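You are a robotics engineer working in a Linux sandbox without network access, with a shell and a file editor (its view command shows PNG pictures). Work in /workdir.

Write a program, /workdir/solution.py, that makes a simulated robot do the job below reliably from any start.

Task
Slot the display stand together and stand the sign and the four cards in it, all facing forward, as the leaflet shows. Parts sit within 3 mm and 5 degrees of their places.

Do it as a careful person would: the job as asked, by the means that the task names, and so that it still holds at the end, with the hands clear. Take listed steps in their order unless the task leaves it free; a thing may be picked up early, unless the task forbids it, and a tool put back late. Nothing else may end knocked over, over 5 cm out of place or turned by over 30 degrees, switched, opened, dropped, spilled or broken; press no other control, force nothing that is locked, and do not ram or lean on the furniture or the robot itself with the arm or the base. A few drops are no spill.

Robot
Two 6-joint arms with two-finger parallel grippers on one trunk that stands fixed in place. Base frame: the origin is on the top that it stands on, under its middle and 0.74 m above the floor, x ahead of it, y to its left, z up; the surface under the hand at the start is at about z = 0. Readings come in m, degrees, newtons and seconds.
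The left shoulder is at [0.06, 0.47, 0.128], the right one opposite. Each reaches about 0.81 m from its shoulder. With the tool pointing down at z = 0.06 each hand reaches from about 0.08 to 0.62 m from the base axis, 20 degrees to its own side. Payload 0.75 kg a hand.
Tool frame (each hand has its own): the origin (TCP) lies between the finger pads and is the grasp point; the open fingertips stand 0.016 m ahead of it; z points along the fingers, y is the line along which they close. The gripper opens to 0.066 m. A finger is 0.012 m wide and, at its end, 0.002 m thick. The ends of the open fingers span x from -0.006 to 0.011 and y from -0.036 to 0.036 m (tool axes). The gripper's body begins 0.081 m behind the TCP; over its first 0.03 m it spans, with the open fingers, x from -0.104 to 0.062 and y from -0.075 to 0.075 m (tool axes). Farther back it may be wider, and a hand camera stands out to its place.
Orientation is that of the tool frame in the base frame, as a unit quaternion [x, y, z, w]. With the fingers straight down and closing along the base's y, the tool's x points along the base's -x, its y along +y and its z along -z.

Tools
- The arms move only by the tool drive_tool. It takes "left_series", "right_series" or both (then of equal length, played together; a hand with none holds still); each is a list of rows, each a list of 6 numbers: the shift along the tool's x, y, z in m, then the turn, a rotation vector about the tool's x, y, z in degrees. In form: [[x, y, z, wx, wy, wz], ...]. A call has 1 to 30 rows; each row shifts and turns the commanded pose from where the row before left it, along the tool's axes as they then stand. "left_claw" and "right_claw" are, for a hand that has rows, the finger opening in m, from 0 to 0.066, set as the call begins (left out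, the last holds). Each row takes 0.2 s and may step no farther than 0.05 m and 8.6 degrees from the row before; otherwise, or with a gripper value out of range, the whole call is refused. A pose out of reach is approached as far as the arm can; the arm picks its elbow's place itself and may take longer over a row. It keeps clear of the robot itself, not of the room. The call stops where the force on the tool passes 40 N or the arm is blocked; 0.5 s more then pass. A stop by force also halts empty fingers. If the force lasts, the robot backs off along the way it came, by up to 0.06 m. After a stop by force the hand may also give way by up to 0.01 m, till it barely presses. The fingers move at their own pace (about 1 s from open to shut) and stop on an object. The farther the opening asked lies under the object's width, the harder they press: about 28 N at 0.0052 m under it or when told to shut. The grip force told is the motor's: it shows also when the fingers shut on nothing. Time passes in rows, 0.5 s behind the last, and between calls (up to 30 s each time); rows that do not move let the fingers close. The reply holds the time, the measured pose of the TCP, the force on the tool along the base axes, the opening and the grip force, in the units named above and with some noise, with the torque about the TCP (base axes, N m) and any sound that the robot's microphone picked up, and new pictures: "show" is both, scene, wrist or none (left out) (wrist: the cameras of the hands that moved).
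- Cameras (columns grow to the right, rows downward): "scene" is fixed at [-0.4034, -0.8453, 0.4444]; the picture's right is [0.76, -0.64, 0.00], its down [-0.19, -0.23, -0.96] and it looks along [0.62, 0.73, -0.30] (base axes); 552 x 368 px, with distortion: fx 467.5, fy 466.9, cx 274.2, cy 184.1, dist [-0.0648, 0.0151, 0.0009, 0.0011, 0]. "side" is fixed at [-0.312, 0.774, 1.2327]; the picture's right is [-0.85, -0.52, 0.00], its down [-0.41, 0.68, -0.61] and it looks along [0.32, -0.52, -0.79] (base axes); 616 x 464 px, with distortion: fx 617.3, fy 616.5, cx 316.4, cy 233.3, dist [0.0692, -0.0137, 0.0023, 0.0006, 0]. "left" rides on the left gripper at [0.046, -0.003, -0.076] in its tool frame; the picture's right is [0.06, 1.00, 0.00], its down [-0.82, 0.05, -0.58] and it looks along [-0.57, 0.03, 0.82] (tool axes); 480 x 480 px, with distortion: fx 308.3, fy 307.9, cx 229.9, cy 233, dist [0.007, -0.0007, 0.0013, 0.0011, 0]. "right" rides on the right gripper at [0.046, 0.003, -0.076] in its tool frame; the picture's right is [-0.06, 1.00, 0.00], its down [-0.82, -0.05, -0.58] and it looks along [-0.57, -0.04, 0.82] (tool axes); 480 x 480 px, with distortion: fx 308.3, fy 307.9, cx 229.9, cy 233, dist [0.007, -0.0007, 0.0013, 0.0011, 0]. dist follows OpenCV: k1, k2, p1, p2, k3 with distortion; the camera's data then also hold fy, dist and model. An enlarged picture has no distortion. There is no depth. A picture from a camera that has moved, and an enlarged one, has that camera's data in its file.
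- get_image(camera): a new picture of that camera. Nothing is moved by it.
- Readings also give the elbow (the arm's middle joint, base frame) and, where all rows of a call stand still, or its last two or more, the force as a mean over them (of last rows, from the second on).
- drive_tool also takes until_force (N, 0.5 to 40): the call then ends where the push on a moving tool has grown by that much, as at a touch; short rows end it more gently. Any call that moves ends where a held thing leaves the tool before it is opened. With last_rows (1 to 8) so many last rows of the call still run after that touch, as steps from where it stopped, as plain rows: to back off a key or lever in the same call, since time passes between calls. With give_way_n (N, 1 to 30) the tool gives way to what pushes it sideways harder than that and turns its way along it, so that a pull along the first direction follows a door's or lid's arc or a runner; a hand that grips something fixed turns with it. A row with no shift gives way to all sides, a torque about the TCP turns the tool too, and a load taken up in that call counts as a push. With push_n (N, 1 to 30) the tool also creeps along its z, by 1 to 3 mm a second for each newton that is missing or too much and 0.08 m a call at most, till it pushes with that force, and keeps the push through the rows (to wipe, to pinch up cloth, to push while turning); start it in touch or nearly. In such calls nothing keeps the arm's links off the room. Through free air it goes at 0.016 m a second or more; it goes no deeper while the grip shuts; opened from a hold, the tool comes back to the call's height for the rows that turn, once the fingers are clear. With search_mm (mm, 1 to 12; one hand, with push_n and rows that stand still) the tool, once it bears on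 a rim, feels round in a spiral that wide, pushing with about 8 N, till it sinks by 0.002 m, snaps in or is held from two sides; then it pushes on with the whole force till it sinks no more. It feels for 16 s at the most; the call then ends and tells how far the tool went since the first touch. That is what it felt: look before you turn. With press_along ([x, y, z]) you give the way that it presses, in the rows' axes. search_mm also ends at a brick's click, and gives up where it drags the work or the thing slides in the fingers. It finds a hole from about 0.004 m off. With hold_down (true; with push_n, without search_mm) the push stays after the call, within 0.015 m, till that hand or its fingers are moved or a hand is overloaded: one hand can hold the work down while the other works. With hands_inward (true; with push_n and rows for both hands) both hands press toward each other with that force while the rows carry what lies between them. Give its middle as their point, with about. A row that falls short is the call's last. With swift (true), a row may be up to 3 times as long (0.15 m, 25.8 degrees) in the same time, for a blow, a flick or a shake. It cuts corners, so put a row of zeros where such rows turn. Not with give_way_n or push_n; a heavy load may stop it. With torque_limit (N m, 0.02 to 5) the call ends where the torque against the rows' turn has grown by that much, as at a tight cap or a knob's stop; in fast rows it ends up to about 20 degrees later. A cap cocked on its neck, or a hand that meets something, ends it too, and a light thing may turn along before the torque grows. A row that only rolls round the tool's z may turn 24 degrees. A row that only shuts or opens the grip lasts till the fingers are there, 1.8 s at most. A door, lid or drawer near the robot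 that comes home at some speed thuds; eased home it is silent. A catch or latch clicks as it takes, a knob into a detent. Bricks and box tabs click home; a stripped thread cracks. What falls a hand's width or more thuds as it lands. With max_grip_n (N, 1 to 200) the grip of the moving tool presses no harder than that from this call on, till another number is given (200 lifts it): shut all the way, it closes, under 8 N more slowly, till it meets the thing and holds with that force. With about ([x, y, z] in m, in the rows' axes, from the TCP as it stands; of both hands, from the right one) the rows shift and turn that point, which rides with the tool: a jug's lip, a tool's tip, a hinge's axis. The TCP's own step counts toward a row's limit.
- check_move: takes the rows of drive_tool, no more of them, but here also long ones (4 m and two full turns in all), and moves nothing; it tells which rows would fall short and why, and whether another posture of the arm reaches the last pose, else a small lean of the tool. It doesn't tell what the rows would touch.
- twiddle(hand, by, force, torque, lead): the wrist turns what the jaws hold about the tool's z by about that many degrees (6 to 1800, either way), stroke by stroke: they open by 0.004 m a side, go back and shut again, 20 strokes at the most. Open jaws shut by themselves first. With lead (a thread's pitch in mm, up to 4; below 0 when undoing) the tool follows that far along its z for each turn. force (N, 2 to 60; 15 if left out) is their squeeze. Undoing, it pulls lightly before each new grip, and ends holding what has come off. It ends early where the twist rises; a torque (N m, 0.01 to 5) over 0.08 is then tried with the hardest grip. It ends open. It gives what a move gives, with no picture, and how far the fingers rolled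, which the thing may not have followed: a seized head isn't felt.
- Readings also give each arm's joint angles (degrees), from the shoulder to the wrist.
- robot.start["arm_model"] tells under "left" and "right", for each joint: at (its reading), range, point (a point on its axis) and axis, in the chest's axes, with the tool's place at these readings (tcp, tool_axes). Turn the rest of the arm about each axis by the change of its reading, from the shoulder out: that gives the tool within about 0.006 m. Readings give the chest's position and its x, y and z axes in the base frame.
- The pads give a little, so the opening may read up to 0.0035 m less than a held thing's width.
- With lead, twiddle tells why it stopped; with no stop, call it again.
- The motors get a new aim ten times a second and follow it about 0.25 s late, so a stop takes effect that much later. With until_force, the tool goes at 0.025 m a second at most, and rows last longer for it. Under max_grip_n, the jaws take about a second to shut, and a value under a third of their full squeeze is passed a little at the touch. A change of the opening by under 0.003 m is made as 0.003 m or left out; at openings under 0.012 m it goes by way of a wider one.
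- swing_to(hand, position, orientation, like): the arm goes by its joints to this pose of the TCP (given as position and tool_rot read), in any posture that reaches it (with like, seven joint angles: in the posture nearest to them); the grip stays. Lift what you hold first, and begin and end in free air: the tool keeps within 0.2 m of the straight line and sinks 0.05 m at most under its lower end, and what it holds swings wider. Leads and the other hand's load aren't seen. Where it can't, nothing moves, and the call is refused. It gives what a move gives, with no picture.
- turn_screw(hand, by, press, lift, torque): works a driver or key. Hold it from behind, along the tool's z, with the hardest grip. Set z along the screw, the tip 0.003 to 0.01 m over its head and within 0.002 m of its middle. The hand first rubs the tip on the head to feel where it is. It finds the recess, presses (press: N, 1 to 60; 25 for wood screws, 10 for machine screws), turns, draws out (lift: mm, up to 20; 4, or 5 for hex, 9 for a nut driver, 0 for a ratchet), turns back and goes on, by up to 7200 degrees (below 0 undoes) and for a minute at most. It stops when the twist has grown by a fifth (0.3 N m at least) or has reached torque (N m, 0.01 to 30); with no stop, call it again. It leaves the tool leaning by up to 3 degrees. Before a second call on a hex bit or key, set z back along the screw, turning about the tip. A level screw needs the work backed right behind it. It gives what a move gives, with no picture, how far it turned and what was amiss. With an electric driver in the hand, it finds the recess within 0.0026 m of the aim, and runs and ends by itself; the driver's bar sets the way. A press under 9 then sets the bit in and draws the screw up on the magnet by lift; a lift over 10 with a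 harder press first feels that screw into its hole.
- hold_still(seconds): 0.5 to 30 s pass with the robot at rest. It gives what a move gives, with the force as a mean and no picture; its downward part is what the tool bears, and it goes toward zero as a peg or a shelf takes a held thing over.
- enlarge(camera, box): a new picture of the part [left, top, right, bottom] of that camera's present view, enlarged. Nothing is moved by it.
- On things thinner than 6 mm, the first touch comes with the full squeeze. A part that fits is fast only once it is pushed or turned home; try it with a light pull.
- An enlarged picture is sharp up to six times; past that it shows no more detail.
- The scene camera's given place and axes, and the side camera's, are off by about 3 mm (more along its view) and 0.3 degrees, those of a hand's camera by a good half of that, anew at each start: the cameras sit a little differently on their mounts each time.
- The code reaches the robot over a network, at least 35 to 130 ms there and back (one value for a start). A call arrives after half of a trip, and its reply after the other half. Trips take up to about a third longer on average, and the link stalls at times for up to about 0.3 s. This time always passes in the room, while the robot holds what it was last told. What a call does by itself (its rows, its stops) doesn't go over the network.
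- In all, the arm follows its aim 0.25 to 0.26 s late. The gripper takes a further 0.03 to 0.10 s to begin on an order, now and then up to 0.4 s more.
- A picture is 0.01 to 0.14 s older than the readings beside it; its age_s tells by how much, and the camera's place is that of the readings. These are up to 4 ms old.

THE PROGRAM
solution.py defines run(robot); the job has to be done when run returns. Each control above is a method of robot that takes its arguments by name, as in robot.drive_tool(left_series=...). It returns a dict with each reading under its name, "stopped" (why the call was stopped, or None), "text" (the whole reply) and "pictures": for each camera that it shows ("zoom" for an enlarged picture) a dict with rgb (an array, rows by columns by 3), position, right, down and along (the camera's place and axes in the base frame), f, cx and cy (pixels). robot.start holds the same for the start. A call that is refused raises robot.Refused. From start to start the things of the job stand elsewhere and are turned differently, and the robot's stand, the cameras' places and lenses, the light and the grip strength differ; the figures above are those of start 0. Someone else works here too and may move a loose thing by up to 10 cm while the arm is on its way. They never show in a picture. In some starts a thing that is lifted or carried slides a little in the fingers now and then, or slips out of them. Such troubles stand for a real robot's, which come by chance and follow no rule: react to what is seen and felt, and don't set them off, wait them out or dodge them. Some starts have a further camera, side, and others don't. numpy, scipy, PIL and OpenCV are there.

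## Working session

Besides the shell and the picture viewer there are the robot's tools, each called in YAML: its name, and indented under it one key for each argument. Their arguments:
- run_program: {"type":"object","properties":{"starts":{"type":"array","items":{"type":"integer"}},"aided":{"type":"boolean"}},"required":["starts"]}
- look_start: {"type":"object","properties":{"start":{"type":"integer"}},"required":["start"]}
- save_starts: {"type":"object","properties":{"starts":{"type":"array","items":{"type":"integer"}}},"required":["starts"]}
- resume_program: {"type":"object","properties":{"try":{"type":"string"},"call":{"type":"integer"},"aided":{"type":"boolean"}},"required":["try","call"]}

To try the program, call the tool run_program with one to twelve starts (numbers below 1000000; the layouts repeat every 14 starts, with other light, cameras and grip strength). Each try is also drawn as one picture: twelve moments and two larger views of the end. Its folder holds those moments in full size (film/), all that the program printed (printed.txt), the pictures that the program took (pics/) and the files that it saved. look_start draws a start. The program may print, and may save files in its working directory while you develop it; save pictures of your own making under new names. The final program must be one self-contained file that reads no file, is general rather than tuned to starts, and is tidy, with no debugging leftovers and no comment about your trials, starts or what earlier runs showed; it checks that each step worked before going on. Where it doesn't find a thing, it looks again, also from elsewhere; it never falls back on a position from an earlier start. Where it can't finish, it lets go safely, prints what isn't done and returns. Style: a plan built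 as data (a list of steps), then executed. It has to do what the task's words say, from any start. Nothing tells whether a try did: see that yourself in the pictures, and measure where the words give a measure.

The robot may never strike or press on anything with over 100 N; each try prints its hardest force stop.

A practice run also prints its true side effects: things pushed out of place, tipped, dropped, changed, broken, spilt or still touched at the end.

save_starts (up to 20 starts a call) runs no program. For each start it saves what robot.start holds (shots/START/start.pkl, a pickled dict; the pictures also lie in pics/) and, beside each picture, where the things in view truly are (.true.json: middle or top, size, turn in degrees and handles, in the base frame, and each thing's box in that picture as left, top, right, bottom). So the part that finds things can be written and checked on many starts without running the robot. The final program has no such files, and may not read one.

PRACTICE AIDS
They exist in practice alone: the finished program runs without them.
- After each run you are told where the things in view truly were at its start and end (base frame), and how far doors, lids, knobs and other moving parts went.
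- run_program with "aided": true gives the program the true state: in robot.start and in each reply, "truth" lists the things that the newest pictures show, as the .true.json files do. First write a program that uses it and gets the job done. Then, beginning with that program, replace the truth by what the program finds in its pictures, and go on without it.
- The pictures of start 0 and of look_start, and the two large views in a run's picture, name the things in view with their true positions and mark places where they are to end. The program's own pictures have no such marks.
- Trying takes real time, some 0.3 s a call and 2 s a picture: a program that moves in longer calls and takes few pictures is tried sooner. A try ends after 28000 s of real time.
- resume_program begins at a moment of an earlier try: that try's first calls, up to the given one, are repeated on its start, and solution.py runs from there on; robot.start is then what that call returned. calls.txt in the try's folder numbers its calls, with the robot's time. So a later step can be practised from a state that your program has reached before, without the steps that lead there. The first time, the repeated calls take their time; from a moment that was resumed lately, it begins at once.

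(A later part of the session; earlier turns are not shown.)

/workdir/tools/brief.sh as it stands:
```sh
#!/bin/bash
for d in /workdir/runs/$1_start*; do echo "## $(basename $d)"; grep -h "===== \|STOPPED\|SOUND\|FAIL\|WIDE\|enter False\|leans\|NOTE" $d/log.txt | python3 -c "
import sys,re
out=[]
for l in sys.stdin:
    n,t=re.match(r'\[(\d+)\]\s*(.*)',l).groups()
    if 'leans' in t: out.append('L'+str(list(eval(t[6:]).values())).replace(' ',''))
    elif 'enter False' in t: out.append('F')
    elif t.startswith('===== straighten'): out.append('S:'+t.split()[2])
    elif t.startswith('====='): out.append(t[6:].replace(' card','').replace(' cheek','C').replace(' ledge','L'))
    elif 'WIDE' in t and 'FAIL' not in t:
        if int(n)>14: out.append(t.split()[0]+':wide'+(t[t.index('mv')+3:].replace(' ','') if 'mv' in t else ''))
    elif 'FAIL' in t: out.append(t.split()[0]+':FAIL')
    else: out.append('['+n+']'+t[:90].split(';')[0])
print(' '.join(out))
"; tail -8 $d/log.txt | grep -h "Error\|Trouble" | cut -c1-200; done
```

run_program:
  starts: [81,82,83,84,85,86,87,88,89,90,91,92]

```text
start 81: the program ran to its end; ended at 582 s after 408 calls; force stops 0; side effects: none; picture: runs/030_start81/film.png
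truly, at the start (base frame, m): oak plinth middle [0.186, -0.013, 0.01], turned -87.0 degrees; stepped cheek middle [0.201, 0.275, 0.054], turned -94.0 degrees; stepped cheek middle [0.196, 0.205, 0.054], turned -94.0 degrees; slotted ledge middle [-0.012, 0.26, 0.019], turned -93.0 degrees; slotted ledge middle [0.043, 0.252, 0.019], turned -96.0 degrees; slotted ledge middle [0.099, 0.243, 0.019], turned -93.0 degrees; green stall card middle [0.072, -0.306, 0.061], turned -95.0 degrees; pink stall card middle [0.012, -0.194, 0.061], turned -95.0 degrees; purple stall card middle [0.002, -0.299, 0.061], turned -95.0 degrees; yellow stall card middle [0.082, -0.2, 0.061], turned -95.0 degrees; stall sign middle [0.15, -0.26, 0.069], turned -95.0 degrees; display stand leaflet middle [0.525, 0.027, 0.133], turned -84.0 degrees; green t-shirt middle [0.304, -0.292, 0.023], its own corners (two of the hem, then the upper outer ends) [[0.215, -0.312, 0.002], [0.285, -0.371, 0.015], [0.359, -0.38, 0.011], [0.269, -0.191, 0.001]], the middle of its top edge [0.411, -0.325, 0.014], 24% lying open; stand parts board middle [0.119, 0.246, 0.01], turned -94.0 degrees; lantern post middle [0.305, -0.517, 0.065], turned -90.0 degrees; lantern post middle [0.25, -0.517, 0.065], turned -90.0 degrees
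truly, at the end (base frame, m): oak plinth middle [0.187, -0.012, 0.01], turned -87.0 degrees; stepped cheek middle [0.184, 0.048, 0.054], turned -87.0 degrees; stepped cheek middle [0.19, -0.072, 0.054], turned -87.0 degrees; slotted ledge middle [0.231, -0.01, 0.098], turned -87.0 degrees; slotted ledge middle [0.187, -0.012, 0.068], turned -87.0 degrees; slotted ledge middle [0.143, -0.014, 0.038], turned -87.0 degrees; green stall card middle [0.141, 0.028, 0.09], turned -87.0 degrees; pink stall card middle [0.145, -0.055, 0.09], turned -87.0 degrees; purple stall card middle [0.185, 0.029, 0.12], turned -87.0 degrees; yellow stall card middle [0.19, -0.052, 0.12], turned -87.0 degrees; stall sign middle [0.233, -0.011, 0.158], turned -87.0 degrees; stall card rack middle [0.079, -0.254, 0.01], turned -95.0 degrees; stand parts board middle [0.119, 0.246, 0.01], turned -94.0 degrees; green t-shirt middle [0.304, -0.292, 0.023], its own corners (two of the hem, then the upper outer ends) [[0.215, -0.312, 0.002], [0.285, -0.371, 0.015], [0.359, -0.38, 0.011], [0.269, -0.191, 0.001]], the middle of its top edge [0.411, -0.325, 0.014], 24% lying open; lantern post middle [0.25, -0.517, 0.065], turned -90.0 degrees; crescent type block middle [0.249, 0.429, 0.02], turned -86.0 degrees
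The stand is together, with the sign and the four cards in it.

start 82: the program ran to its end; ended at 657 s after 506 calls; force stops 0; side effects: none; picture: runs/030_start82/film.png
truly, at the start (base frame, m): oak plinth middle [0.138, -0.006, 0.01], turned -88.0 degrees; stepped cheek middle [0.205, 0.275, 0.054], turned -88.0 degrees; stepped cheek middle [0.208, 0.206, 0.054], turned -88.0 degrees; slotted ledge middle [-0.006, 0.235, 0.019], turned -87.0 degrees; slotted ledge middle [0.051, 0.234, 0.019], turned -90.0 degrees; slotted ledge middle [0.107, 0.232, 0.019], turned -86.0 degrees; green stall card middle [0.065, -0.299, 0.061], turned -100.0 degrees; pink stall card middle [0.014, -0.183, 0.061], turned -100.0 degrees; purple stall card middle [-0.004, -0.288, 0.061], turned -100.0 degrees; yellow stall card middle [0.083, -0.195, 0.061], turned -100.0 degrees; stall sign middle [0.146, -0.259, 0.069], turned -100.0 degrees; letter i type block middle [0.377, 0.495, 0.02], turned -98.0 degrees; letter b type block middle [0.377, 0.429, 0.02], turned -96.0 degrees; brass wedge middle [0.441, 0.495, 0.018], turned -95.0 degrees; lantern post middle [0.305, -0.517, 0.065], turned -90.0 degrees; lantern post middle [0.25, -0.517, 0.065], turned -90.0 degrees
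truly, at the end (base frame, m): oak plinth middle [0.138, -0.003, 0.01], turned -87.0 degrees; stepped cheek middle [0.136, 0.057, 0.054], turned -87.0 degrees; stepped cheek middle [0.141, -0.063, 0.054], turned -87.0 degrees; slotted ledge middle [0.182, -0.001, 0.098], turned -87.0 degrees; slotted ledge middle [0.138, -0.002, 0.068], turned -87.0 degrees; slotted ledge middle [0.095, -0.005, 0.038], turned -87.0 degrees; green stall card middle [0.093, 0.037, 0.09], turned -87.0 degrees; pink stall card middle [0.096, -0.045, 0.09], turned -87.0 degrees; purple stall card middle [0.136, 0.039, 0.12], turned -87.0 degrees; yellow stall card middle [0.139, -0.043, 0.12], turned -87.0 degrees; stall sign middle [0.182, -0.001, 0.158], turned -87.0 degrees; stall card rack middle [0.076, -0.249, 0.01], turned -100.0 degrees; stand parts board middle [0.126, 0.237, 0.01], turned -88.0 degrees; green t-shirt middle [0.304, -0.292, 0.023], its own corners (two of the hem, then the upper outer ends) [[0.215, -0.312, 0.002], [0.285, -0.371, 0.015], [0.359, -0.38, 0.011], [0.269, -0.191, 0.001]], the middle of its top edge [0.411, -0.325, 0.014], 24% lying open; lantern post middle [0.25, -0.517, 0.065], turned -90.0 degrees; crescent type block middle [0.249, 0.429, 0.02], turned -86.0 degrees
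green card, attempt 1: the green card or the stand is not where it should be
The stand is together, with the sign and the four cards in it.

start 83: the program ran to its end; ended at 545 s after 415 calls; force stops 0; side effects: none; picture: runs/030_start83/film.png
truly, at the start (base frame, m): oak plinth middle [0.197, 0.001, 0.01], turned -83.0 degrees; stepped cheek middle [0.198, 0.288, 0.054], turned -90.0 degrees; stepped cheek middle [0.198, 0.218, 0.054], turned -90.0 degrees; slotted ledge middle [-0.014, 0.259, 0.019], turned -89.0 degrees; slotted ledge middle [0.042, 0.254, 0.019], turned -92.0 degrees; slotted ledge middle [0.098, 0.25, 0.019], turned -89.0 degrees; green stall card middle [0.088, -0.299, 0.061], turned -88.0 degrees; pink stall card middle [0.015, -0.195, 0.061], turned -88.0 degrees; purple stall card middle [0.018, -0.301, 0.061], turned -88.0 degrees; yellow stall card middle [0.085, -0.193, 0.061], turned -88.0 degrees; stall sign middle [0.16, -0.244, 0.069], turned -88.0 degrees; letter i type block middle [0.377, 0.495, 0.02], turned -98.0 degrees; letter b type block middle [0.377, 0.429, 0.02], turned -96.0 degrees; brass wedge middle [0.441, 0.495, 0.018], turned -95.0 degrees; letter m type block middle [0.313, 0.495, 0.02], turned -87.0 degrees; letter a type block middle [0.313, 0.429, 0.02], turned -93.0 degrees
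truly, at the end (base frame, m): oak plinth middle [0.198, 0.002, 0.01], turned -83.0 degrees; stepped cheek middle [0.191, 0.062, 0.054], turned -83.0 degrees; stepped cheek middle [0.205, -0.058, 0.054], turned -83.0 degrees; slotted ledge middle [0.242, 0.007, 0.098], turned -83.0 degrees; slotted ledge middle [0.198, 0.002, 0.068], turned -83.0 degrees; slotted ledge middle [0.154, -0.003, 0.038], turned -83.0 degrees; green stall card middle [0.149, 0.038, 0.09], turned -83.0 degrees; pink stall card middle [0.16, -0.043, 0.09], turned -83.0 degrees; purple stall card middle [0.193, 0.043, 0.12], turned -83.0 degrees; yellow stall card middle [0.204, -0.038, 0.12], turned -83.0 degrees; stall sign middle [0.242, 0.008, 0.158], turned -83.0 degrees; stall card rack middle [0.089, -0.246, 0.01], turned -88.0 degrees; stand parts board middle [0.118, 0.254, 0.01], turned -90.0 degrees; green t-shirt middle [0.304, -0.292, 0.023], its own corners (two of the hem, then the upper outer ends) [[0.215, -0.312, 0.002], [0.285, -0.371, 0.015], [0.359, -0.38, 0.011], [0.269, -0.191, 0.001]], the middle of its top edge [0.411, -0.325, 0.014], 24% lying open; lantern post middle [0.25, -0.517, 0.065], turned -90.0 degrees; crescent type block middle [0.249, 0.429, 0.02], turned -86.0 degrees
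The stand is together, with the sign and the four cards in it.

start 84: the program ran to its end; ended at 593 s after 422 calls; force stops 0; side effects: none; picture: runs/030_start84/film.png
truly, at the start (base frame, m): oak plinth middle [0.183, -0.013, 0.01], turned -104.0 degrees; stepped cheek middle [0.191, 0.271, 0.054], turned -87.0 degrees; stepped cheek middle [0.195, 0.201, 0.054], turned -87.0 degrees; slotted ledge middle [-0.019, 0.23, 0.019], turned -86.0 degrees; slotted ledge middle [0.037, 0.228, 0.019], turned -89.0 degrees; slotted ledge middle [0.093, 0.227, 0.019], turned -86.0 degrees; green stall card middle [0.077, -0.311, 0.061], turned -96.0 degrees; pink stall card middle [0.019, -0.198, 0.061], turned -96.0 degrees; purple stall card middle [0.008, -0.304, 0.061], turned -96.0 degrees; yellow stall card middle [0.089, -0.206, 0.061], turned -96.0 degrees; stall sign middle [0.156, -0.267, 0.069], turned -96.0 degrees; letter i type block middle [0.377, 0.495, 0.02], turned -98.0 degrees; letter b type block middle [0.377, 0.429, 0.02], turned -96.0 degrees; brass wedge middle [0.441, 0.495, 0.018], turned -95.0 degrees; lantern post middle [0.305, -0.517, 0.065], turned -90.0 degrees; green t-shirt middle [0.304, -0.292, 0.023], its own corners (two of the hem, then the upper outer ends) [[0.215, -0.312, 0.002], [0.285, -0.371, 0.015], [0.359, -0.38, 0.011], [0.269, -0.191, 0.001]], the middle of its top edge [0.411, -0.325, 0.014], 24% lying open
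truly, at the end (base frame, m): oak plinth middle [0.183, -0.013, 0.01], turned -104.0 degrees; stepped cheek middle [0.198, 0.045, 0.054], turned -104.0 degrees; stepped cheek middle [0.168, -0.071, 0.054], turned -104.0 degrees; slotted ledge middle [0.226, -0.024, 0.098], turned -104.0 degrees; slotted ledge middle [0.184, -0.013, 0.068], turned -104.0 degrees; slotted ledge middle [0.141, -0.002, 0.038], turned -104.0 degrees; green stall card middle [0.151, 0.038, 0.09], turned -104.0 degrees; pink stall card middle [0.13, -0.042, 0.09], turned -104.0 degrees; purple stall card middle [0.193, 0.028, 0.12], turned -104.0 degrees; yellow stall card middle [0.174, -0.053, 0.12], turned -104.0 degrees; stall sign middle [0.224, -0.023, 0.158], turned -104.0 degrees; stall card rack middle [0.087, -0.26, 0.01], turned -96.0 degrees; stand parts board middle [0.113, 0.232, 0.01], turned -87.0 degrees; green t-shirt middle [0.304, -0.292, 0.023], its own corners (two of the hem, then the upper outer ends) [[0.215, -0.312, 0.002], [0.285, -0.371, 0.015], [0.359, -0.38, 0.011], [0.269, -0.191, 0.001]], the middle of its top edge [0.411, -0.325, 0.014], 24% lying open; lantern post middle [0.25, -0.517, 0.065], turned -90.0 degrees; lantern post middle [0.305, -0.517, 0.065], turned -90.0 degrees
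The stand is together, with the sign and the four cards in it.

start 85: the program ran to its end; ended at 546 s after 402 calls; force stops 0; side effects: none; picture: runs/030_start85/film.png
truly, at the start (base frame, m): oak plinth middle [0.156, -0.006, 0.01], turned -93.0 degrees; stepped cheek middle [0.212, 0.275, 0.054], turned -88.0 degrees; stepped cheek middle [0.215, 0.205, 0.054], turned -88.0 degrees; slotted ledge middle [0.001, 0.236, 0.019], turned -87.0 degrees; slotted ledge middle [0.057, 0.234, 0.019], turned -90.0 degrees; slotted ledge middle [0.113, 0.232, 0.019], turned -86.0 degrees; green stall card middle [0.072, -0.296, 0.061], turned -97.0 degrees; pink stall card middle [0.015, -0.183, 0.061], turned -97.0 degrees; purple stall card middle [0.002, -0.288, 0.061], turned -97.0 degrees; yellow stall card middle [0.084, -0.191, 0.061], turned -97.0 degrees; stall sign middle [0.151, -0.252, 0.069], turned -97.0 degrees; lantern post middle [0.305, -0.517, 0.065], turned -90.0 degrees; lantern post middle [0.25, -0.517, 0.065], turned -90.0 degrees; letter i type block middle [0.377, 0.495, 0.02], turned -98.0 degrees; letter b type block middle [0.377, 0.429, 0.02], turned -96.0 degrees; brass wedge middle [0.441, 0.495, 0.018], turned -95.0 degrees
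truly, at the end (base frame, m): oak plinth middle [0.157, -0.005, 0.01], turned -92.0 degrees; stepped cheek middle [0.16, 0.055, 0.054], turned -93.0 degrees; stepped cheek middle [0.154, -0.065, 0.054], turned -93.0 degrees; slotted ledge middle [0.201, -0.007, 0.098], turned -92.0 degrees; slotted ledge middle [0.157, -0.005, 0.068], turned -92.0 degrees; slotted ledge middle [0.113, -0.002, 0.038], turned -92.0 degrees; green stall card middle [0.115, 0.039, 0.09], turned -93.0 degrees; pink stall card middle [0.112, -0.043, 0.09], turned -92.0 degrees; purple stall card middle [0.16, 0.037, 0.12], turned -92.0 degrees; yellow stall card middle [0.156, -0.045, 0.12], turned -93.0 degrees; stall sign middle [0.202, -0.006, 0.158], turned -92.0 degrees; stall card rack middle [0.08, -0.244, 0.01], turned -97.0 degrees; stand parts board middle [0.133, 0.237, 0.01], turned -88.0 degrees; green t-shirt middle [0.304, -0.292, 0.023], its own corners (two of the hem, then the upper outer ends) [[0.215, -0.312, 0.002], [0.285, -0.371, 0.015], [0.359, -0.38, 0.011], [0.269, -0.191, 0.001]], the middle of its top edge [0.411, -0.325, 0.014], 24% lying open; lantern post middle [0.25, -0.517, 0.065], turned -90.0 degrees; crescent type block middle [0.249, 0.429, 0.02], turned -86.0 degrees
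The stand is together, with the sign and the four cards in it.

start 86: the program ran to its end; ended at 608 s after 458 calls; force stops 0; side effects: none; picture: runs/030_start86/film.png
truly, at the start (base frame, m): oak plinth middle [0.14, 0.015, 0.01], turned -96.0 degrees; stepped cheek middle [0.211, 0.293, 0.054], turned -86.0 degrees; stepped cheek middle [0.216, 0.223, 0.054], turned -86.0 degrees; slotted ledge middle [0.002, 0.248, 0.019], turned -85.0 degrees; slotted ledge middle [0.058, 0.247, 0.019], turned -88.0 degrees; slotted ledge middle [0.114, 0.247, 0.019], turned -84.0 degrees; green stall card middle [0.07, -0.305, 0.061], turned -92.0 degrees; pink stall card middle [0.004, -0.197, 0.061], turned -92.0 degrees; purple stall card middle [0.0, -0.303, 0.061], turned -92.0 degrees; yellow stall card middle [0.074, -0.199, 0.061], turned -92.0 degrees; stall sign middle [0.146, -0.255, 0.069], turned -92.0 degrees; letter i type block middle [0.377, 0.495, 0.02], turned -98.0 degrees; letter b type block middle [0.377, 0.429, 0.02], turned -96.0 degrees; brass wedge middle [0.441, 0.495, 0.018], turned -95.0 degrees; letter m type block middle [0.313, 0.495, 0.02], turned -87.0 degrees; type board middle [0.345, 0.462, 0.004], turned -90.0 degrees
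truly, at the end (base frame, m): oak plinth middle [0.14, 0.016, 0.01], turned -96.0 degrees; stepped cheek middle [0.145, 0.076, 0.054], turned -96.0 degrees; stepped cheek middle [0.134, -0.044, 0.054], turned -96.0 degrees; slotted ledge middle [0.183, 0.012, 0.098], turned -96.0 degrees; slotted ledge middle [0.14, 0.016, 0.068], turned -96.0 degrees; slotted ledge middle [0.096, 0.021, 0.038], turned -96.0 degrees; green stall card middle [0.1, 0.062, 0.09], turned -96.0 degrees; pink stall card middle [0.092, -0.02, 0.09], turned -96.0 degrees; purple stall card middle [0.143, 0.057, 0.12], turned -96.0 degrees; yellow stall card middle [0.136, -0.024, 0.12], turned -96.0 degrees; stall sign middle [0.185, 0.013, 0.158], turned -96.0 degrees; stall card rack middle [0.074, -0.253, 0.01], turned -92.0 degrees; stand parts board middle [0.134, 0.253, 0.01], turned -86.0 degrees; green t-shirt middle [0.304, -0.292, 0.023], its own corners (two of the hem, then the upper outer ends) [[0.215, -0.312, 0.002], [0.285, -0.371, 0.015], [0.359, -0.38, 0.011], [0.269, -0.191, 0.001]], the middle of its top edge [0.411, -0.325, 0.014], 24% lying open; crescent type block middle [0.249, 0.429, 0.02], turned -86.0 degrees; lantern post middle [0.25, -0.517, 0.065], turned -90.0 degrees
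The stand is together, with the sign and the four cards in it.

start 87: the program ran to its end; ended at 490 s after 365 calls; force stops 0; side effects: none; picture: runs/030_start87/film.png
truly, at the start (base frame, m): oak plinth middle [0.179, 0.002, 0.01], turned -87.0 degrees; stepped cheek middle [0.191, 0.281, 0.054], turned -86.0 degrees; stepped cheek middle [0.196, 0.211, 0.054], turned -86.0 degrees; slotted ledge middle [-0.018, 0.236, 0.019], turned -85.0 degrees; slotted ledge middle [0.038, 0.236, 0.019], turned -88.0 degrees; slotted ledge middle [0.094, 0.235, 0.019], turned -85.0 degrees; green stall card middle [0.072, -0.312, 0.061], turned -93.0 degrees; pink stall card middle [0.007, -0.202, 0.061], turned -93.0 degrees; purple stall card middle [0.002, -0.308, 0.061], turned -93.0 degrees; yellow stall card middle [0.077, -0.206, 0.061], turned -93.0 degrees; stall sign middle [0.148, -0.262, 0.069], turned -93.0 degrees; lantern post middle [0.305, -0.517, 0.065], turned -90.0 degrees; lantern post middle [0.25, -0.517, 0.065], turned -90.0 degrees; letter i type block middle [0.377, 0.495, 0.02], turned -98.0 degrees; letter b type block middle [0.377, 0.429, 0.02], turned -96.0 degrees; purple lantern panel middle [0.356, -0.545, 0.057], turned -90.0 degrees
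truly, at the end (base frame, m): oak plinth middle [0.179, 0.001, 0.01], turned -87.0 degrees; stepped cheek middle [0.177, 0.06, 0.054], turned -87.0 degrees; stepped cheek middle [0.183, -0.059, 0.054], turned -87.0 degrees; slotted ledge middle [0.224, 0.003, 0.098], turned -87.0 degrees; slotted ledge middle [0.179, 0.0, 0.068], turned -87.0 degrees; slotted ledge middle [0.136, -0.001, 0.038], turned -87.0 degrees; green stall card middle [0.134, 0.04, 0.09], turned -87.0 degrees; pink stall card middle [0.138, -0.042, 0.09], turned -87.0 degrees; purple stall card middle [0.178, 0.041, 0.12], turned -87.0 degrees; yellow stall card middle [0.181, -0.041, 0.12], turned -87.0 degrees; stall sign middle [0.224, 0.004, 0.158], turned -87.0 degrees; stall card rack middle [0.076, -0.259, 0.01], turned -93.0 degrees; stand parts board middle [0.114, 0.241, 0.01], turned -86.0 degrees; green t-shirt middle [0.304, -0.292, 0.023], its own corners (two of the hem, then the upper outer ends) [[0.215, -0.312, 0.002], [0.285, -0.371, 0.015], [0.359, -0.38, 0.011], [0.269, -0.191, 0.001]], the middle of its top edge [0.411, -0.325, 0.014], 24% lying open; lantern post middle [0.25, -0.517, 0.065], turned -90.0 degrees; crescent type block middle [0.249, 0.429, 0.02], turned -86.0 degrees
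The stand is together, with the sign and the four cards in it.

start 88: the program ran to its end; ended at 475 s after 360 calls; force stops 0; side effects: none; picture: runs/030_start88/film.png
truly, at the start (base frame, m): oak plinth middle [0.164, -0.014, 0.01], turned -82.0 degrees; stepped cheek middle [0.191, 0.269, 0.054], turned -89.0 degrees; stepped cheek middle [0.192, 0.199, 0.054], turned -89.0 degrees; slotted ledge middle [-0.021, 0.235, 0.019], turned -88.0 degrees; slotted ledge middle [0.035, 0.232, 0.019], turned -91.0 degrees; slotted ledge middle [0.091, 0.229, 0.019], turned -88.0 degrees; green stall card middle [0.061, -0.304, 0.061], turned -94.0 degrees; pink stall card middle [-0.001, -0.193, 0.061], turned -94.0 degrees; purple stall card middle [-0.009, -0.299, 0.061], turned -94.0 degrees; yellow stall card middle [0.069, -0.198, 0.061], turned -94.0 degrees; stall sign middle [0.138, -0.257, 0.069], turned -94.0 degrees; green t-shirt middle [0.304, -0.292, 0.023], its own corners (two of the hem, then the upper outer ends) [[0.215, -0.312, 0.002], [0.285, -0.371, 0.015], [0.359, -0.38, 0.011], [0.269, -0.191, 0.001]], the middle of its top edge [0.411, -0.325, 0.014], 24% lying open; display stand leaflet middle [0.508, 0.079, 0.133], turned -84.0 degrees; lantern post middle [0.305, -0.517, 0.065], turned -90.0 degrees; lantern post middle [0.25, -0.517, 0.065], turned -90.0 degrees; purple lantern panel middle [0.356, -0.545, 0.057], turned -90.0 degrees
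truly, at the end (base frame, m): oak plinth middle [0.164, -0.014, 0.01], turned -82.0 degrees; stepped cheek middle [0.156, 0.046, 0.054], turned -83.0 degrees; stepped cheek middle [0.172, -0.073, 0.054], turned -83.0 degrees; slotted ledge middle [0.208, -0.008, 0.098], turned -82.0 degrees; slotted ledge middle [0.164, -0.013, 0.068], turned -82.0 degrees; slotted ledge middle [0.121, -0.019, 0.038], turned -82.0 degrees; green stall card middle [0.116, 0.022, 0.09], turned -82.0 degrees; pink stall card middle [0.126, -0.059, 0.09], turned -82.0 degrees; purple stall card middle [0.159, 0.027, 0.12], turned -82.0 degrees; yellow stall card middle [0.17, -0.054, 0.12], turned -82.0 degrees; stall sign middle [0.21, -0.008, 0.158], turned -82.0 degrees; stall card rack middle [0.067, -0.252, 0.01], turned -94.0 degrees; stand parts board middle [0.111, 0.233, 0.01], turned -89.0 degrees; green t-shirt middle [0.304, -0.292, 0.023], its own corners (two of the hem, then the upper outer ends) [[0.215, -0.312, 0.002], [0.285, -0.371, 0.015], [0.359, -0.38, 0.011], [0.269, -0.191, 0.001]], the middle of its top edge [0.411, -0.325, 0.014], 24% lying open; lantern post middle [0.25, -0.517, 0.065], turned -90.0 degrees; lantern post middle [0.305, -0.517, 0.065], turned -90.0 degrees
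The stand is together, with the sign and the four cards in it.

start 89: the program ran to its end; ended at 460 s after 333 calls; force stops 0; side effects: none; picture: runs/030_start89/film.png
truly, at the start (base frame, m): oak plinth middle [0.174, -0.01, 0.01], turned -87.0 degrees; stepped cheek middle [0.212, 0.268, 0.054], turned -97.0 degrees; stepped cheek middle [0.204, 0.198, 0.054], turned -97.0 degrees; slotted ledge middle [-0.002, 0.262, 0.019], turned -96.0 degrees; slotted ledge middle [0.053, 0.251, 0.019], turned -99.0 degrees; slotted ledge middle [0.108, 0.241, 0.019], turned -95.0 degrees; green stall card middle [0.061, -0.31, 0.061], turned -93.0 degrees; pink stall card middle [-0.003, -0.2, 0.061], turned -93.0 degrees; purple stall card middle [-0.009, -0.306, 0.061], turned -93.0 degrees; yellow stall card middle [0.067, -0.204, 0.061], turned -93.0 degrees; stall sign middle [0.138, -0.261, 0.069], turned -93.0 degrees; lantern post middle [0.25, -0.517, 0.065], turned -90.0 degrees; lantern post middle [0.305, -0.517, 0.065], turned -90.0 degrees; letter i type block middle [0.377, 0.495, 0.02], turned -98.0 degrees; letter b type block middle [0.377, 0.429, 0.02], turned -96.0 degrees; brass wedge middle [0.441, 0.495, 0.018], turned -95.0 degrees
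truly, at the end (base frame, m): oak plinth middle [0.174, -0.01, 0.01], turned -87.0 degrees; stepped cheek middle [0.171, 0.05, 0.054], turned -87.0 degrees; stepped cheek middle [0.177, -0.07, 0.054], turned -87.0 degrees; slotted ledge middle [0.218, -0.008, 0.098], turned -87.0 degrees; slotted ledge middle [0.175, -0.011, 0.068], turned -87.0 degrees; slotted ledge middle [0.13, -0.013, 0.038], turned -87.0 degrees; green stall card middle [0.128, 0.028, 0.09], turned -87.0 degrees; pink stall card middle [0.132, -0.055, 0.09], turned -87.0 degrees; purple stall card middle [0.173, 0.03, 0.12], turned -87.0 degrees; yellow stall card middle [0.177, -0.052, 0.12], turned -87.0 degrees; stall sign middle [0.218, -0.009, 0.158], turned -87.0 degrees; stall card rack middle [0.066, -0.258, 0.01], turned -92.0 degrees; stand parts board middle [0.128, 0.243, 0.01], turned -97.0 degrees; green t-shirt middle [0.304, -0.292, 0.023], its own corners (two of the hem, then the upper outer ends) [[0.215, -0.312, 0.002], [0.285, -0.371, 0.015], [0.359, -0.38, 0.011], [0.269, -0.191, 0.001]], the middle of its top edge [0.411, -0.325, 0.014], 24% lying open; lantern post middle [0.25, -0.517, 0.065], turned -90.0 degrees; lantern post middle [0.305, -0.517, 0.065], turned -90.0 degrees
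The stand is together, with the sign and the four cards in it.

start 90: the program ran to its end; ended at 579 s after 439 calls; force stops 0; side effects: none; picture: runs/030_start90/film.png
truly, at the start (base frame, m): oak plinth middle [0.181, -0.008, 0.01], turned -95.0 degrees; stepped cheek middle [0.202, 0.289, 0.054], turned -83.0 degrees; stepped cheek middle [0.21, 0.219, 0.054], turned -83.0 degrees; slotted ledge middle [-0.005, 0.231, 0.019], turned -82.0 degrees; slotted ledge middle [0.051, 0.234, 0.019], turned -85.0 degrees; slotted ledge middle [0.107, 0.237, 0.019], turned -81.0 degrees; green stall card middle [0.08, -0.312, 0.061], turned -88.0 degrees; pink stall card middle [0.007, -0.208, 0.061], turned -88.0 degrees; purple stall card middle [0.011, -0.314, 0.061], turned -88.0 degrees; yellow stall card middle [0.077, -0.206, 0.061], turned -88.0 degrees; stall sign middle [0.152, -0.256, 0.069], turned -88.0 degrees; lantern post middle [0.305, -0.517, 0.065], turned -90.0 degrees; lantern post middle [0.25, -0.517, 0.065], turned -90.0 degrees; letter i type block middle [0.377, 0.495, 0.02], turned -98.0 degrees; letter b type block middle [0.377, 0.429, 0.02], turned -96.0 degrees; brass wedge middle [0.441, 0.495, 0.018], turned -95.0 degrees
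truly, at the end (base frame, m): oak plinth middle [0.182, -0.009, 0.01], turned -95.0 degrees; stepped cheek middle [0.188, 0.051, 0.054], turned -95.0 degrees; stepped cheek middle [0.176, -0.069, 0.054], turned -95.0 degrees; slotted ledge middle [0.226, -0.013, 0.098], turned -96.0 degrees; slotted ledge middle [0.182, -0.009, 0.068], turned -95.0 degrees; slotted ledge middle [0.139, -0.005, 0.038], turned -95.0 degrees; green stall card middle [0.142, 0.036, 0.09], turned -95.0 degrees; pink stall card middle [0.135, -0.045, 0.09], turned -95.0 degrees; purple stall card middle [0.187, 0.032, 0.12], turned -95.0 degrees; yellow stall card middle [0.179, -0.05, 0.12], turned -95.0 degrees; stall sign middle [0.227, -0.013, 0.158], turned -96.0 degrees; stall card rack middle [0.082, -0.26, 0.01], turned -88.0 degrees; stand parts board middle [0.126, 0.245, 0.01], turned -83.0 degrees; green t-shirt middle [0.304, -0.292, 0.023], its own corners (two of the hem, then the upper outer ends) [[0.215, -0.312, 0.002], [0.285, -0.371, 0.015], [0.359, -0.38, 0.011], [0.269, -0.191, 0.001]], the middle of its top edge [0.411, -0.325, 0.014], 24% lying open; lantern post middle [0.25, -0.517, 0.065], turned -90.0 degrees; crescent type block middle [0.249, 0.429, 0.02], turned -86.0 degrees
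sign, attempt 1: the sign or the stand is not where it should be
The stand is together, with the sign and the four cards in it.

start 91: the program ran to its end; ended at 484 s after 348 calls; force stops 0; side effects: none; picture: runs/030_start91/film.png
truly, at the start (base frame, m): oak plinth middle [0.165, -0.013, 0.01], turned -89.0 degrees; stepped cheek middle [0.209, 0.27, 0.054], turned -94.0 degrees; stepped cheek middle [0.204, 0.2, 0.054], turned -94.0 degrees; slotted ledge middle [-0.005, 0.253, 0.019], turned -93.0 degrees; slotted ledge middle [0.051, 0.245, 0.019], turned -96.0 degrees; slotted ledge middle [0.107, 0.238, 0.019], turned -92.0 degrees; green stall card middle [0.081, -0.311, 0.061], turned -97.0 degrees; pink stall card middle [0.024, -0.198, 0.061], turned -97.0 degrees; purple stall card middle [0.011, -0.303, 0.061], turned -97.0 degrees; yellow stall card middle [0.094, -0.206, 0.061], turned -97.0 degrees; stall sign middle [0.16, -0.268, 0.069], turned -97.0 degrees; letter i type block middle [0.377, 0.495, 0.02], turned -98.0 degrees; letter b type block middle [0.377, 0.429, 0.02], turned -96.0 degrees; brass wedge middle [0.441, 0.495, 0.018], turned -95.0 degrees; letter m type block middle [0.313, 0.495, 0.02], turned -87.0 degrees; letter a type block middle [0.313, 0.429, 0.02], turned -93.0 degrees
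truly, at the end (base frame, m): oak plinth middle [0.165, -0.012, 0.01], turned -89.0 degrees; stepped cheek middle [0.164, 0.047, 0.054], turned -89.0 degrees; stepped cheek middle [0.166, -0.073, 0.054], turned -89.0 degrees; slotted ledge middle [0.209, -0.012, 0.098], turned -89.0 degrees; slotted ledge middle [0.166, -0.013, 0.068], turned -89.0 degrees; slotted ledge middle [0.122, -0.013, 0.038], turned -89.0 degrees; green stall card middle [0.121, 0.028, 0.09], turned -89.0 degrees; pink stall card middle [0.123, -0.054, 0.09], turned -89.0 degrees; purple stall card middle [0.165, 0.028, 0.12], turned -90.0 degrees; yellow stall card middle [0.166, -0.053, 0.12], turned -89.0 degrees; stall sign middle [0.208, -0.012, 0.158], turned -89.0 degrees; stall card rack middle [0.09, -0.259, 0.01], turned -97.0 degrees; stand parts board middle [0.127, 0.24, 0.01], turned -94.0 degrees; green t-shirt middle [0.304, -0.292, 0.023], its own corners (two of the hem, then the upper outer ends) [[0.215, -0.312, 0.002], [0.285, -0.371, 0.015], [0.359, -0.38, 0.011], [0.269, -0.191, 0.001]], the middle of its top edge [0.411, -0.325, 0.014], 24% lying open; lantern post middle [0.25, -0.517, 0.065], turned -90.0 degrees; lantern post middle [0.305, -0.517, 0.065], turned -90.0 degrees
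The stand is together, with the sign and the four cards in it.

start 92: the program ran to its end; ended at 334 s after 222 calls; force stops 0; side effects: none; picture: runs/030_start92/film.png
truly, at the start (base frame, m): oak plinth middle [0.151, -0.011, 0.01], turned -90.0 degrees; stepped cheek middle [0.196, 0.266, 0.054], turned -91.0 degrees; stepped cheek middle [0.195, 0.196, 0.054], turned -91.0 degrees; slotted ledge middle [-0.017, 0.239, 0.019], turned -90.0 degrees; slotted ledge middle [0.039, 0.234, 0.019], turned -93.0 degrees; slotted ledge middle [0.095, 0.229, 0.019], turned -90.0 degrees; green stall card middle [0.064, -0.301, 0.061], turned -93.0 degrees; pink stall card middle [0.0, -0.191, 0.061], turned -93.0 degrees; purple stall card middle [-0.006, -0.297, 0.061], turned -93.0 degrees; yellow stall card middle [0.07, -0.195, 0.061], turned -93.0 degrees; stall sign middle [0.14, -0.252, 0.069], turned -93.0 degrees; letter i type block middle [0.377, 0.495, 0.02], turned -98.0 degrees; letter b type block middle [0.377, 0.429, 0.02], turned -96.0 degrees; brass wedge middle [0.441, 0.495, 0.018], turned -95.0 degrees; lantern post middle [0.305, -0.517, 0.065], turned -90.0 degrees; green t-shirt middle [0.304, -0.292, 0.023], its own corners (two of the hem, then the upper outer ends) [[0.215, -0.312, 0.002], [0.285, -0.371, 0.015], [0.359, -0.38, 0.011], [0.269, -0.191, 0.001]], the middle of its top edge [0.411, -0.325, 0.014], 24% lying open
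truly, at the end (base frame, m): oak plinth middle [0.151, -0.011, 0.01], turned -90.0 degrees; stepped cheek middle [0.151, 0.049, 0.054], turned -90.0 degrees; stepped cheek middle [0.151, -0.071, 0.054], turned -90.0 degrees; slotted ledge middle [-0.017, 0.239, 0.019], turned -90.0 degrees; slotted ledge middle [0.039, 0.234, 0.019], turned -93.0 degrees; slotted ledge middle [0.107, -0.012, 0.038], turned -90.0 degrees; green stall card middle [0.064, -0.301, 0.061], turned -93.0 degrees; pink stall card middle [0.0, -0.191, 0.061], turned -93.0 degrees; purple stall card middle [-0.006, -0.297, 0.061], turned -93.0 degrees; yellow stall card middle [0.07, -0.195, 0.061], turned -93.0 degrees; stall sign middle [0.14, -0.252, 0.069], turned -93.0 degrees; stall card rack middle [0.069, -0.248, 0.01], turned -93.0 degrees; crescent type block middle [0.249, 0.429, 0.02], turned -86.0 degrees; letter a type block middle [0.313, 0.429, 0.02], turned -93.0 degrees; stand parts board middle [0.115, 0.233, 0.01], turned -91.0 degrees; green t-shirt middle [0.304, -0.292, 0.023], its own corners (two of the hem, then the upper outer ends) [[0.215, -0.312, 0.002], [0.285, -0.371, 0.015], [0.359, -0.38, 0.011], [0.269, -0.191, 0.001]], the middle of its top edge [0.411, -0.325, 0.014], 24% lying open
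middle ledge, attempt 1: the middle ledge is not where it was
middle ledge, attempt 2: the ledge was not found
middle ledge, attempt 3: the ledge was not found
middle ledge, attempt 4: the ledge was not found
middle ledge, attempt 5: the ledge was not found
middle ledge, attempt 6: the ledge was not found
middle ledge, attempt 7: the ledge was not found
middle ledge, attempt 8: the ledge was not found
middle ledge, attempt 9: the ledge was not found
Stopped: the middle ledge could not be fitted
Not done: middle ledge, top ledge, sign, purple card, yellow card, green card, pink card
```

```bash
cd /workdir && tools/brief.sh 030 | sed 's/NOTE The stand is together.*/OK/' | cut -c1-420; sed -n '/===== middle/,$p' runs/030_start92/log.txt | head -24 | cut -c1-230;  grep "look\|gauge" runs/030_start92/log.txt | head -16 | cut -c1-200
```

```text
## 030_start81
rightC leftC frontL middleL topL sign look36:wide[0.5,3.5,-0.0,2.5,0.0,-0.1] F purple yellow green pink look55:wide[-1.4,0.1,0.6,0.2,-0.5,0.8] finish L[-4.0,2.9,0.6,-0.0,2.2] S:sign L[1.0,3.1,0.5,-0.0,2.2] S:pink L[1.0,3.3,0.5,-0.0,-0.1] S:purple L[1.1,-0.1,0.5,-0.0,-0.3] [408]OK
## 030_start82
rightC leftC frontL middleL topL look29:wide[0.5,0.7,-0.3,-0.0,-0.0,0.1] F sign purple F yellow green look55:FAIL look56:FAIL [319]NOTE green card, attempt 1: the green card or the stand is not where it should be recover FIND plinth pink finish look70:wide[0.6,-0.2,-0.1,-0.1,-2.7,-0.0] L[-5.0,0.5,-2.4,-5.4,-0.2] S:sign L[2.3,0.3,-2.5,-5.2,-0.1] S:green L[2.2,0.4,-2.6,-0.0,-0.1] S:yellow L[2.4,0.4,1.7,0.1,-0.2] S:yell
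## 030_start83
rightC F leftC frontL middleL topL F sign purple yellow green look55:wide[-0.2,-2.0,0.9,-1.4,0.2,-0.0] pink look57:wide[-4.2,1.1,1.6,0.4,0.4,0.0] finish L[0.3,0.5,0.5,2.9,0.3] S:green L[0.2,1.5,0.7,-0.5,-5.6] S:pink L[0.3,-0.0,0.7,-0.7,-0.5] [415]OK
## 030_start84
rightC leftC frontL middleL topL sign purple yellow green pink finish L[4.4,3.4,0.3,3.0,-2.4] S:pink L[5.2,3.6,0.4,3.3,1.8] S:pink look75:wide[-0.1,0.8,0.7,-0.1,0.4,-0.3] L[5.2,4.0,0.4,3.6,0.0] S:green L[5.3,4.1,0.4,0.0,-0.0] S:purple L[5.3,0.4,0.4,0.0,0.0] S:sign L[-0.7,0.1,0.4,0.2,0.0] [422]OK
## 030_start85
rightC leftC frontL middleL topL sign look36:wide[-0.2,1.7,0.6,1.4,0.1,-0.0] purple look41:wide[0.0,-9.8,0.6,-6.5,-0.2,0.0] F yellow green pink finish L[-5.3,0.9,0.3,-0.0,-0.1] S:sign L[0.9,0.1,0.3,0.0,-0.1] [402]OK
## 030_start86
rightC F leftC frontL middleL F topL sign purple yellow green F pink finish look65:wide[-0.7,-0.5,1.0,-0.0,2.0,-0.0] L[-0.4,5.5,-5.0,0.3,0.2] S:yellow L[-0.5,5.3,0.3,0.3,0.3] S:purple L[-3.6,-0.3,0.3,0.3,0.2] S:sign L[1.0,0.0,0.4,0.3,0.3] [458]OK
## 030_start87
rightC leftC frontL middleL topL sign purple F yellow green pink finish L[0.5,0.3,0.3,-5.2,0.2] S:green L[0.2,0.5,0.3,0.1,-0.1] [365]OK
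## 030_start88
rightC leftC frontL middleL topL sign purple yellow green F pink finish L[-5.1,0.6,0.5,-0.0,0.2] S:sign L[1.3,0.7,0.5,-0.2,0.0] [360]OK
## 030_start89
rightC leftC frontL middleL topL sign purple yellow green pink look53:wide[-1.2,-1.5,-0.2,-0.0,-0.5,1.2] finish L[0.3,0.5,0.5,-0.2,-0.1] [333]OK
## 030_start90
rightC leftC frontL middleL topL sign look34:wide[-0.0,0.5,-12.8,0.2,0.2,0.2] look36:wide[0.5,2.1,0.3,1.0,0.1,-0.0] F look37:FAIL look38:FAIL [225]NOTE sign, attempt 1: the sign or the stand is not where it should be recover FIND plinth look39:wide[0.6,-0.7,0.4,-0.1,-0.5,0.5] look42:wide[-0.4,2.4,0.2,1.1,0.1,0.1] F look43:wide[0.8,0.8,0.2,0.3,-0.5,-0.1] purple yellow green pink look64:wide[0.5,2.4,0.1,1.8,-0.2,-0.1] 
## 030_start91
rightC leftC frontL middleL topL sign purple yellow green look48:wide[-0.9,-0.1,0.8,0.1,-0.3,0.5] pink finish L[5.3,0.5,0.5,-0.2,-0.1] S:sign L[-0.7,0.9,0.5,-0.4,-0.1] [348]OK
## 030_start92
rightC leftC frontL middleL look23:FAIL [117]NOTE middle ledge, attempt 1: the middle ledge is not where it was recover look24:FAIL look25:FAIL look26:FAIL look27:FAIL look28:FAIL look29:FAIL look30:FAIL look31:FAIL [130]NOTE middle ledge, attempt 2: the ledge was not found recover look32:FAIL look33:FAIL look34:FAIL look35:FAIL look36:FAIL look37:FAIL look38:FAIL look39:FAIL [143]NOTE middle ledge, attempt 3: the le
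[114] ===== middle ledge
[115]   move left [39.4, 233.8, 66.5] err [-1.2, 0.9, -1.7, 0.0, -0.1, -0.1]
[116]   grip 0.066 0.0656 0.1
[117] look23 FAIL 0.1s z2=0 *ledg:0/0 mv [-0.0, 0.0, 0.0, 0.0, -0.0, -0.0]
[117] NOTE middle ledge, attempt 1: the middle ledge is not where it was
[117] ===== recover
[118]   move left [40.7, 233.1, 109.5] err [1.6, -2.9, 1.3, 0.0, 0.5, 0.1]
[119]   move left [42.4, 293.7, 240.0] err [-1.7, -1.4, 0.7, 0.1, -0.0, 0.7]
[120]   gauge left [1.4, 0.9, -5.3, 0.0, -0.1, -0.0] jaws [-0.4, -0.1, 0.1, -0.1, -0.1, -0.0]
[121]   hunt [39.3, 233.8, 8.5, 0.1, 0.1, -2.9] 0s
[121] look24 FAIL 0.1s z2=0 plin:80/28 chee:60/25 ledg:75/36 *ledg:0/0 mv [0.0, -0.0, 0.0, -0.0, -0.0, 0.0]
[121] look25 FAIL 0.2s z2=0 plin:80/28 chee:60/25 ledg:75/36 *ledg:0/0 mv [0.0, -0.0, 0.0, -0.0, -0.0, 0.0]
[122]   move left [60.0, 330.0, 260.0] err [-0.2, 0.9, -0.3, -0.1, 0.1, 0.1]
[123]   gauge left [1.4, 0.9, -5.4, 0.0, -0.1, -0.0] jaws [-0.4, -0.1, 0.1, -0.0, -0.1, -0.0]
[124]   hunt [39.3, 233.8, 8.5, 0.1, 0.1, -2.9] 0s
[124] look26 FAIL 0.1s z2=0 plin:80/28 chee:59/25 ledg:76/42 *ledg:0/0 mv [0.0, -0.0, 0.0, -0.0, -0.0, -0.0]
[124] look27 FAIL 0.1s z2=0 plin:80/28 chee:59/25 ledg:76/42 *ledg:0/0 mv [0.0, -0.0, 0.0, -0.0, -0.0, -0.0]
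[125]   move left [0.0, 240.0, 260.0] err [1.2, -1.6, 0.9, -0.1, -0.1, 0.4]
[126]   gauge left [1.4, 0.9, -5.4, 0.0, -0.1, -0.0] jaws [-0.4, -0.1, 0.2, -0.1, -0.1, -0.0]
[127]   hunt [39.3, 233.8, 8.5, 0.1, 0.1, -2.9] 0s
[127] look28 FAIL 0.1s z2=0 plin:80/28 chee:53/23 ledg:74/42 *ledg:0/0 mv [0.0, -0.0, 0.0, -0.0, -0.0, 0.0]
[127] look29 FAIL 0.1s z2=0 plin:80/28 chee:53/23 ledg:74/42 *ledg:0/0 mv [0.0, -0.0, 0.0, -0.0, -0.0, 0.0]
[128]   move left [200.0, 340.0, 260.0] err [-2.0, -0.8, -0.2, -0.1, 0.0, -0.0]
[129]   gauge left [1.4, 0.9, -5.5, 0.0, -0.1, -0.0] jaws [-0.4, -0.1, 0.2, -0.1, -0.1, -0.0]
[2]   gauge left [1.3, 0.6, -5.3, 0.0, -0.0, -0.0] jaws [-0.1, -0.0, 0.2, -0.1, -0.1, -0.0]
[2] look1 OK 0.7s z2=1 *plin:62/132 mv [-16.4, -10.3, 1.0, 0.0, 0.4, 3.0]
[4]   gauge left [1.3, 0.6, -5.3, 0.0, -0.0, -0.0] jaws [-0.1, -0.0, 0.2, -0.1, -0.1, -0.0]
[4] look2 OK 0.5s z2=3 *plin:72/121 mv [7.7, -2.4, -0.8, -0.0, -0.7, -0.1]
[6]   gauge left [1.4, 0.5, -5.3, -0.1, -0.1, -0.0] jaws [-0.2, -0.0, 0.2, -0.1, -0.2, -0.0]
[6] look3 OK 1.0s z2=6 *chee:63/70 *chee:60/68 *ledg:79/107 *ledg:79/138 *ledg:57/155 mv [-5.1, -13.8, 2.3, -0.3, -0.2, -0.9]
[8]   gauge left [1.4, 0.5, -5.3, -0.1, -0.1, -0.0] jaws [-0.1, -0.0, 0.2, -0.1, -0.2, -0.0]
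[8] look4 OK 0.8s z2=4 plin:73/87 chee:71/11 *chee:77/59 *ledg:63/127 *ledg:64/109 *ledg:68/130 mv [2.1, -0.0, -0.1, -0.1, -0.3, -0.1]
[10]   gauge right [0.5, 2.1, -3.1, -0.0, 0.0, 0.1] jaws [-0.0, -0.0, 0.1, 0.1, 0.1, -0.0]
[10] look5 OK 0.9s z2=7 *plin:77/144 chee:70/46 chee:68/41 ledg:75/63 ledg:81/50 ledg:65/6 mv [-7.4, -2.3, 4.7, 0.9, 1.7, -0.1]
[12]   gauge right [0.4, 2.4, -3.2, 0.0, 0.1, 0.0] jaws [-0.1, 0.0, 0.1, 0.2, 0.2, 0.0]
[12] look6 OK 0.7s z2=3 *plin:67/150 ledg:80/37 ledg:0/0 mv [-2.7, 1.5, 1.4, 0.4, 0.2, -0.0]
[14]   gauge right [0.5, 2.3, -3.2, -0.1, 0.0, 0.0] jaws [-0.2, 0.0, 0.1, 0.2, 0.1, 0.0]
[14] look7 OK 0.8s z2=5 *sign:86/48 *card:75/22 *card:72/25 *card:85/29 *card:90/29 mv [-8.3, 7.0, 0.9, 0.3, 0.7, -2.9]
[16] look8 OK 0.6s z2=3 plin:91/26 *chee:74/71 chee:65/56 mv [-0.2, 0.3, -1.3, 0.3, -0.2, -0.0]
[25] look9 OK 0.9s z2=9 *plin:75/324 *chee:68/195 sign:91/24 yell:96/17 mv [-0.1, 1.4, 3.8, -0.2, 0.2, 0.2]
```

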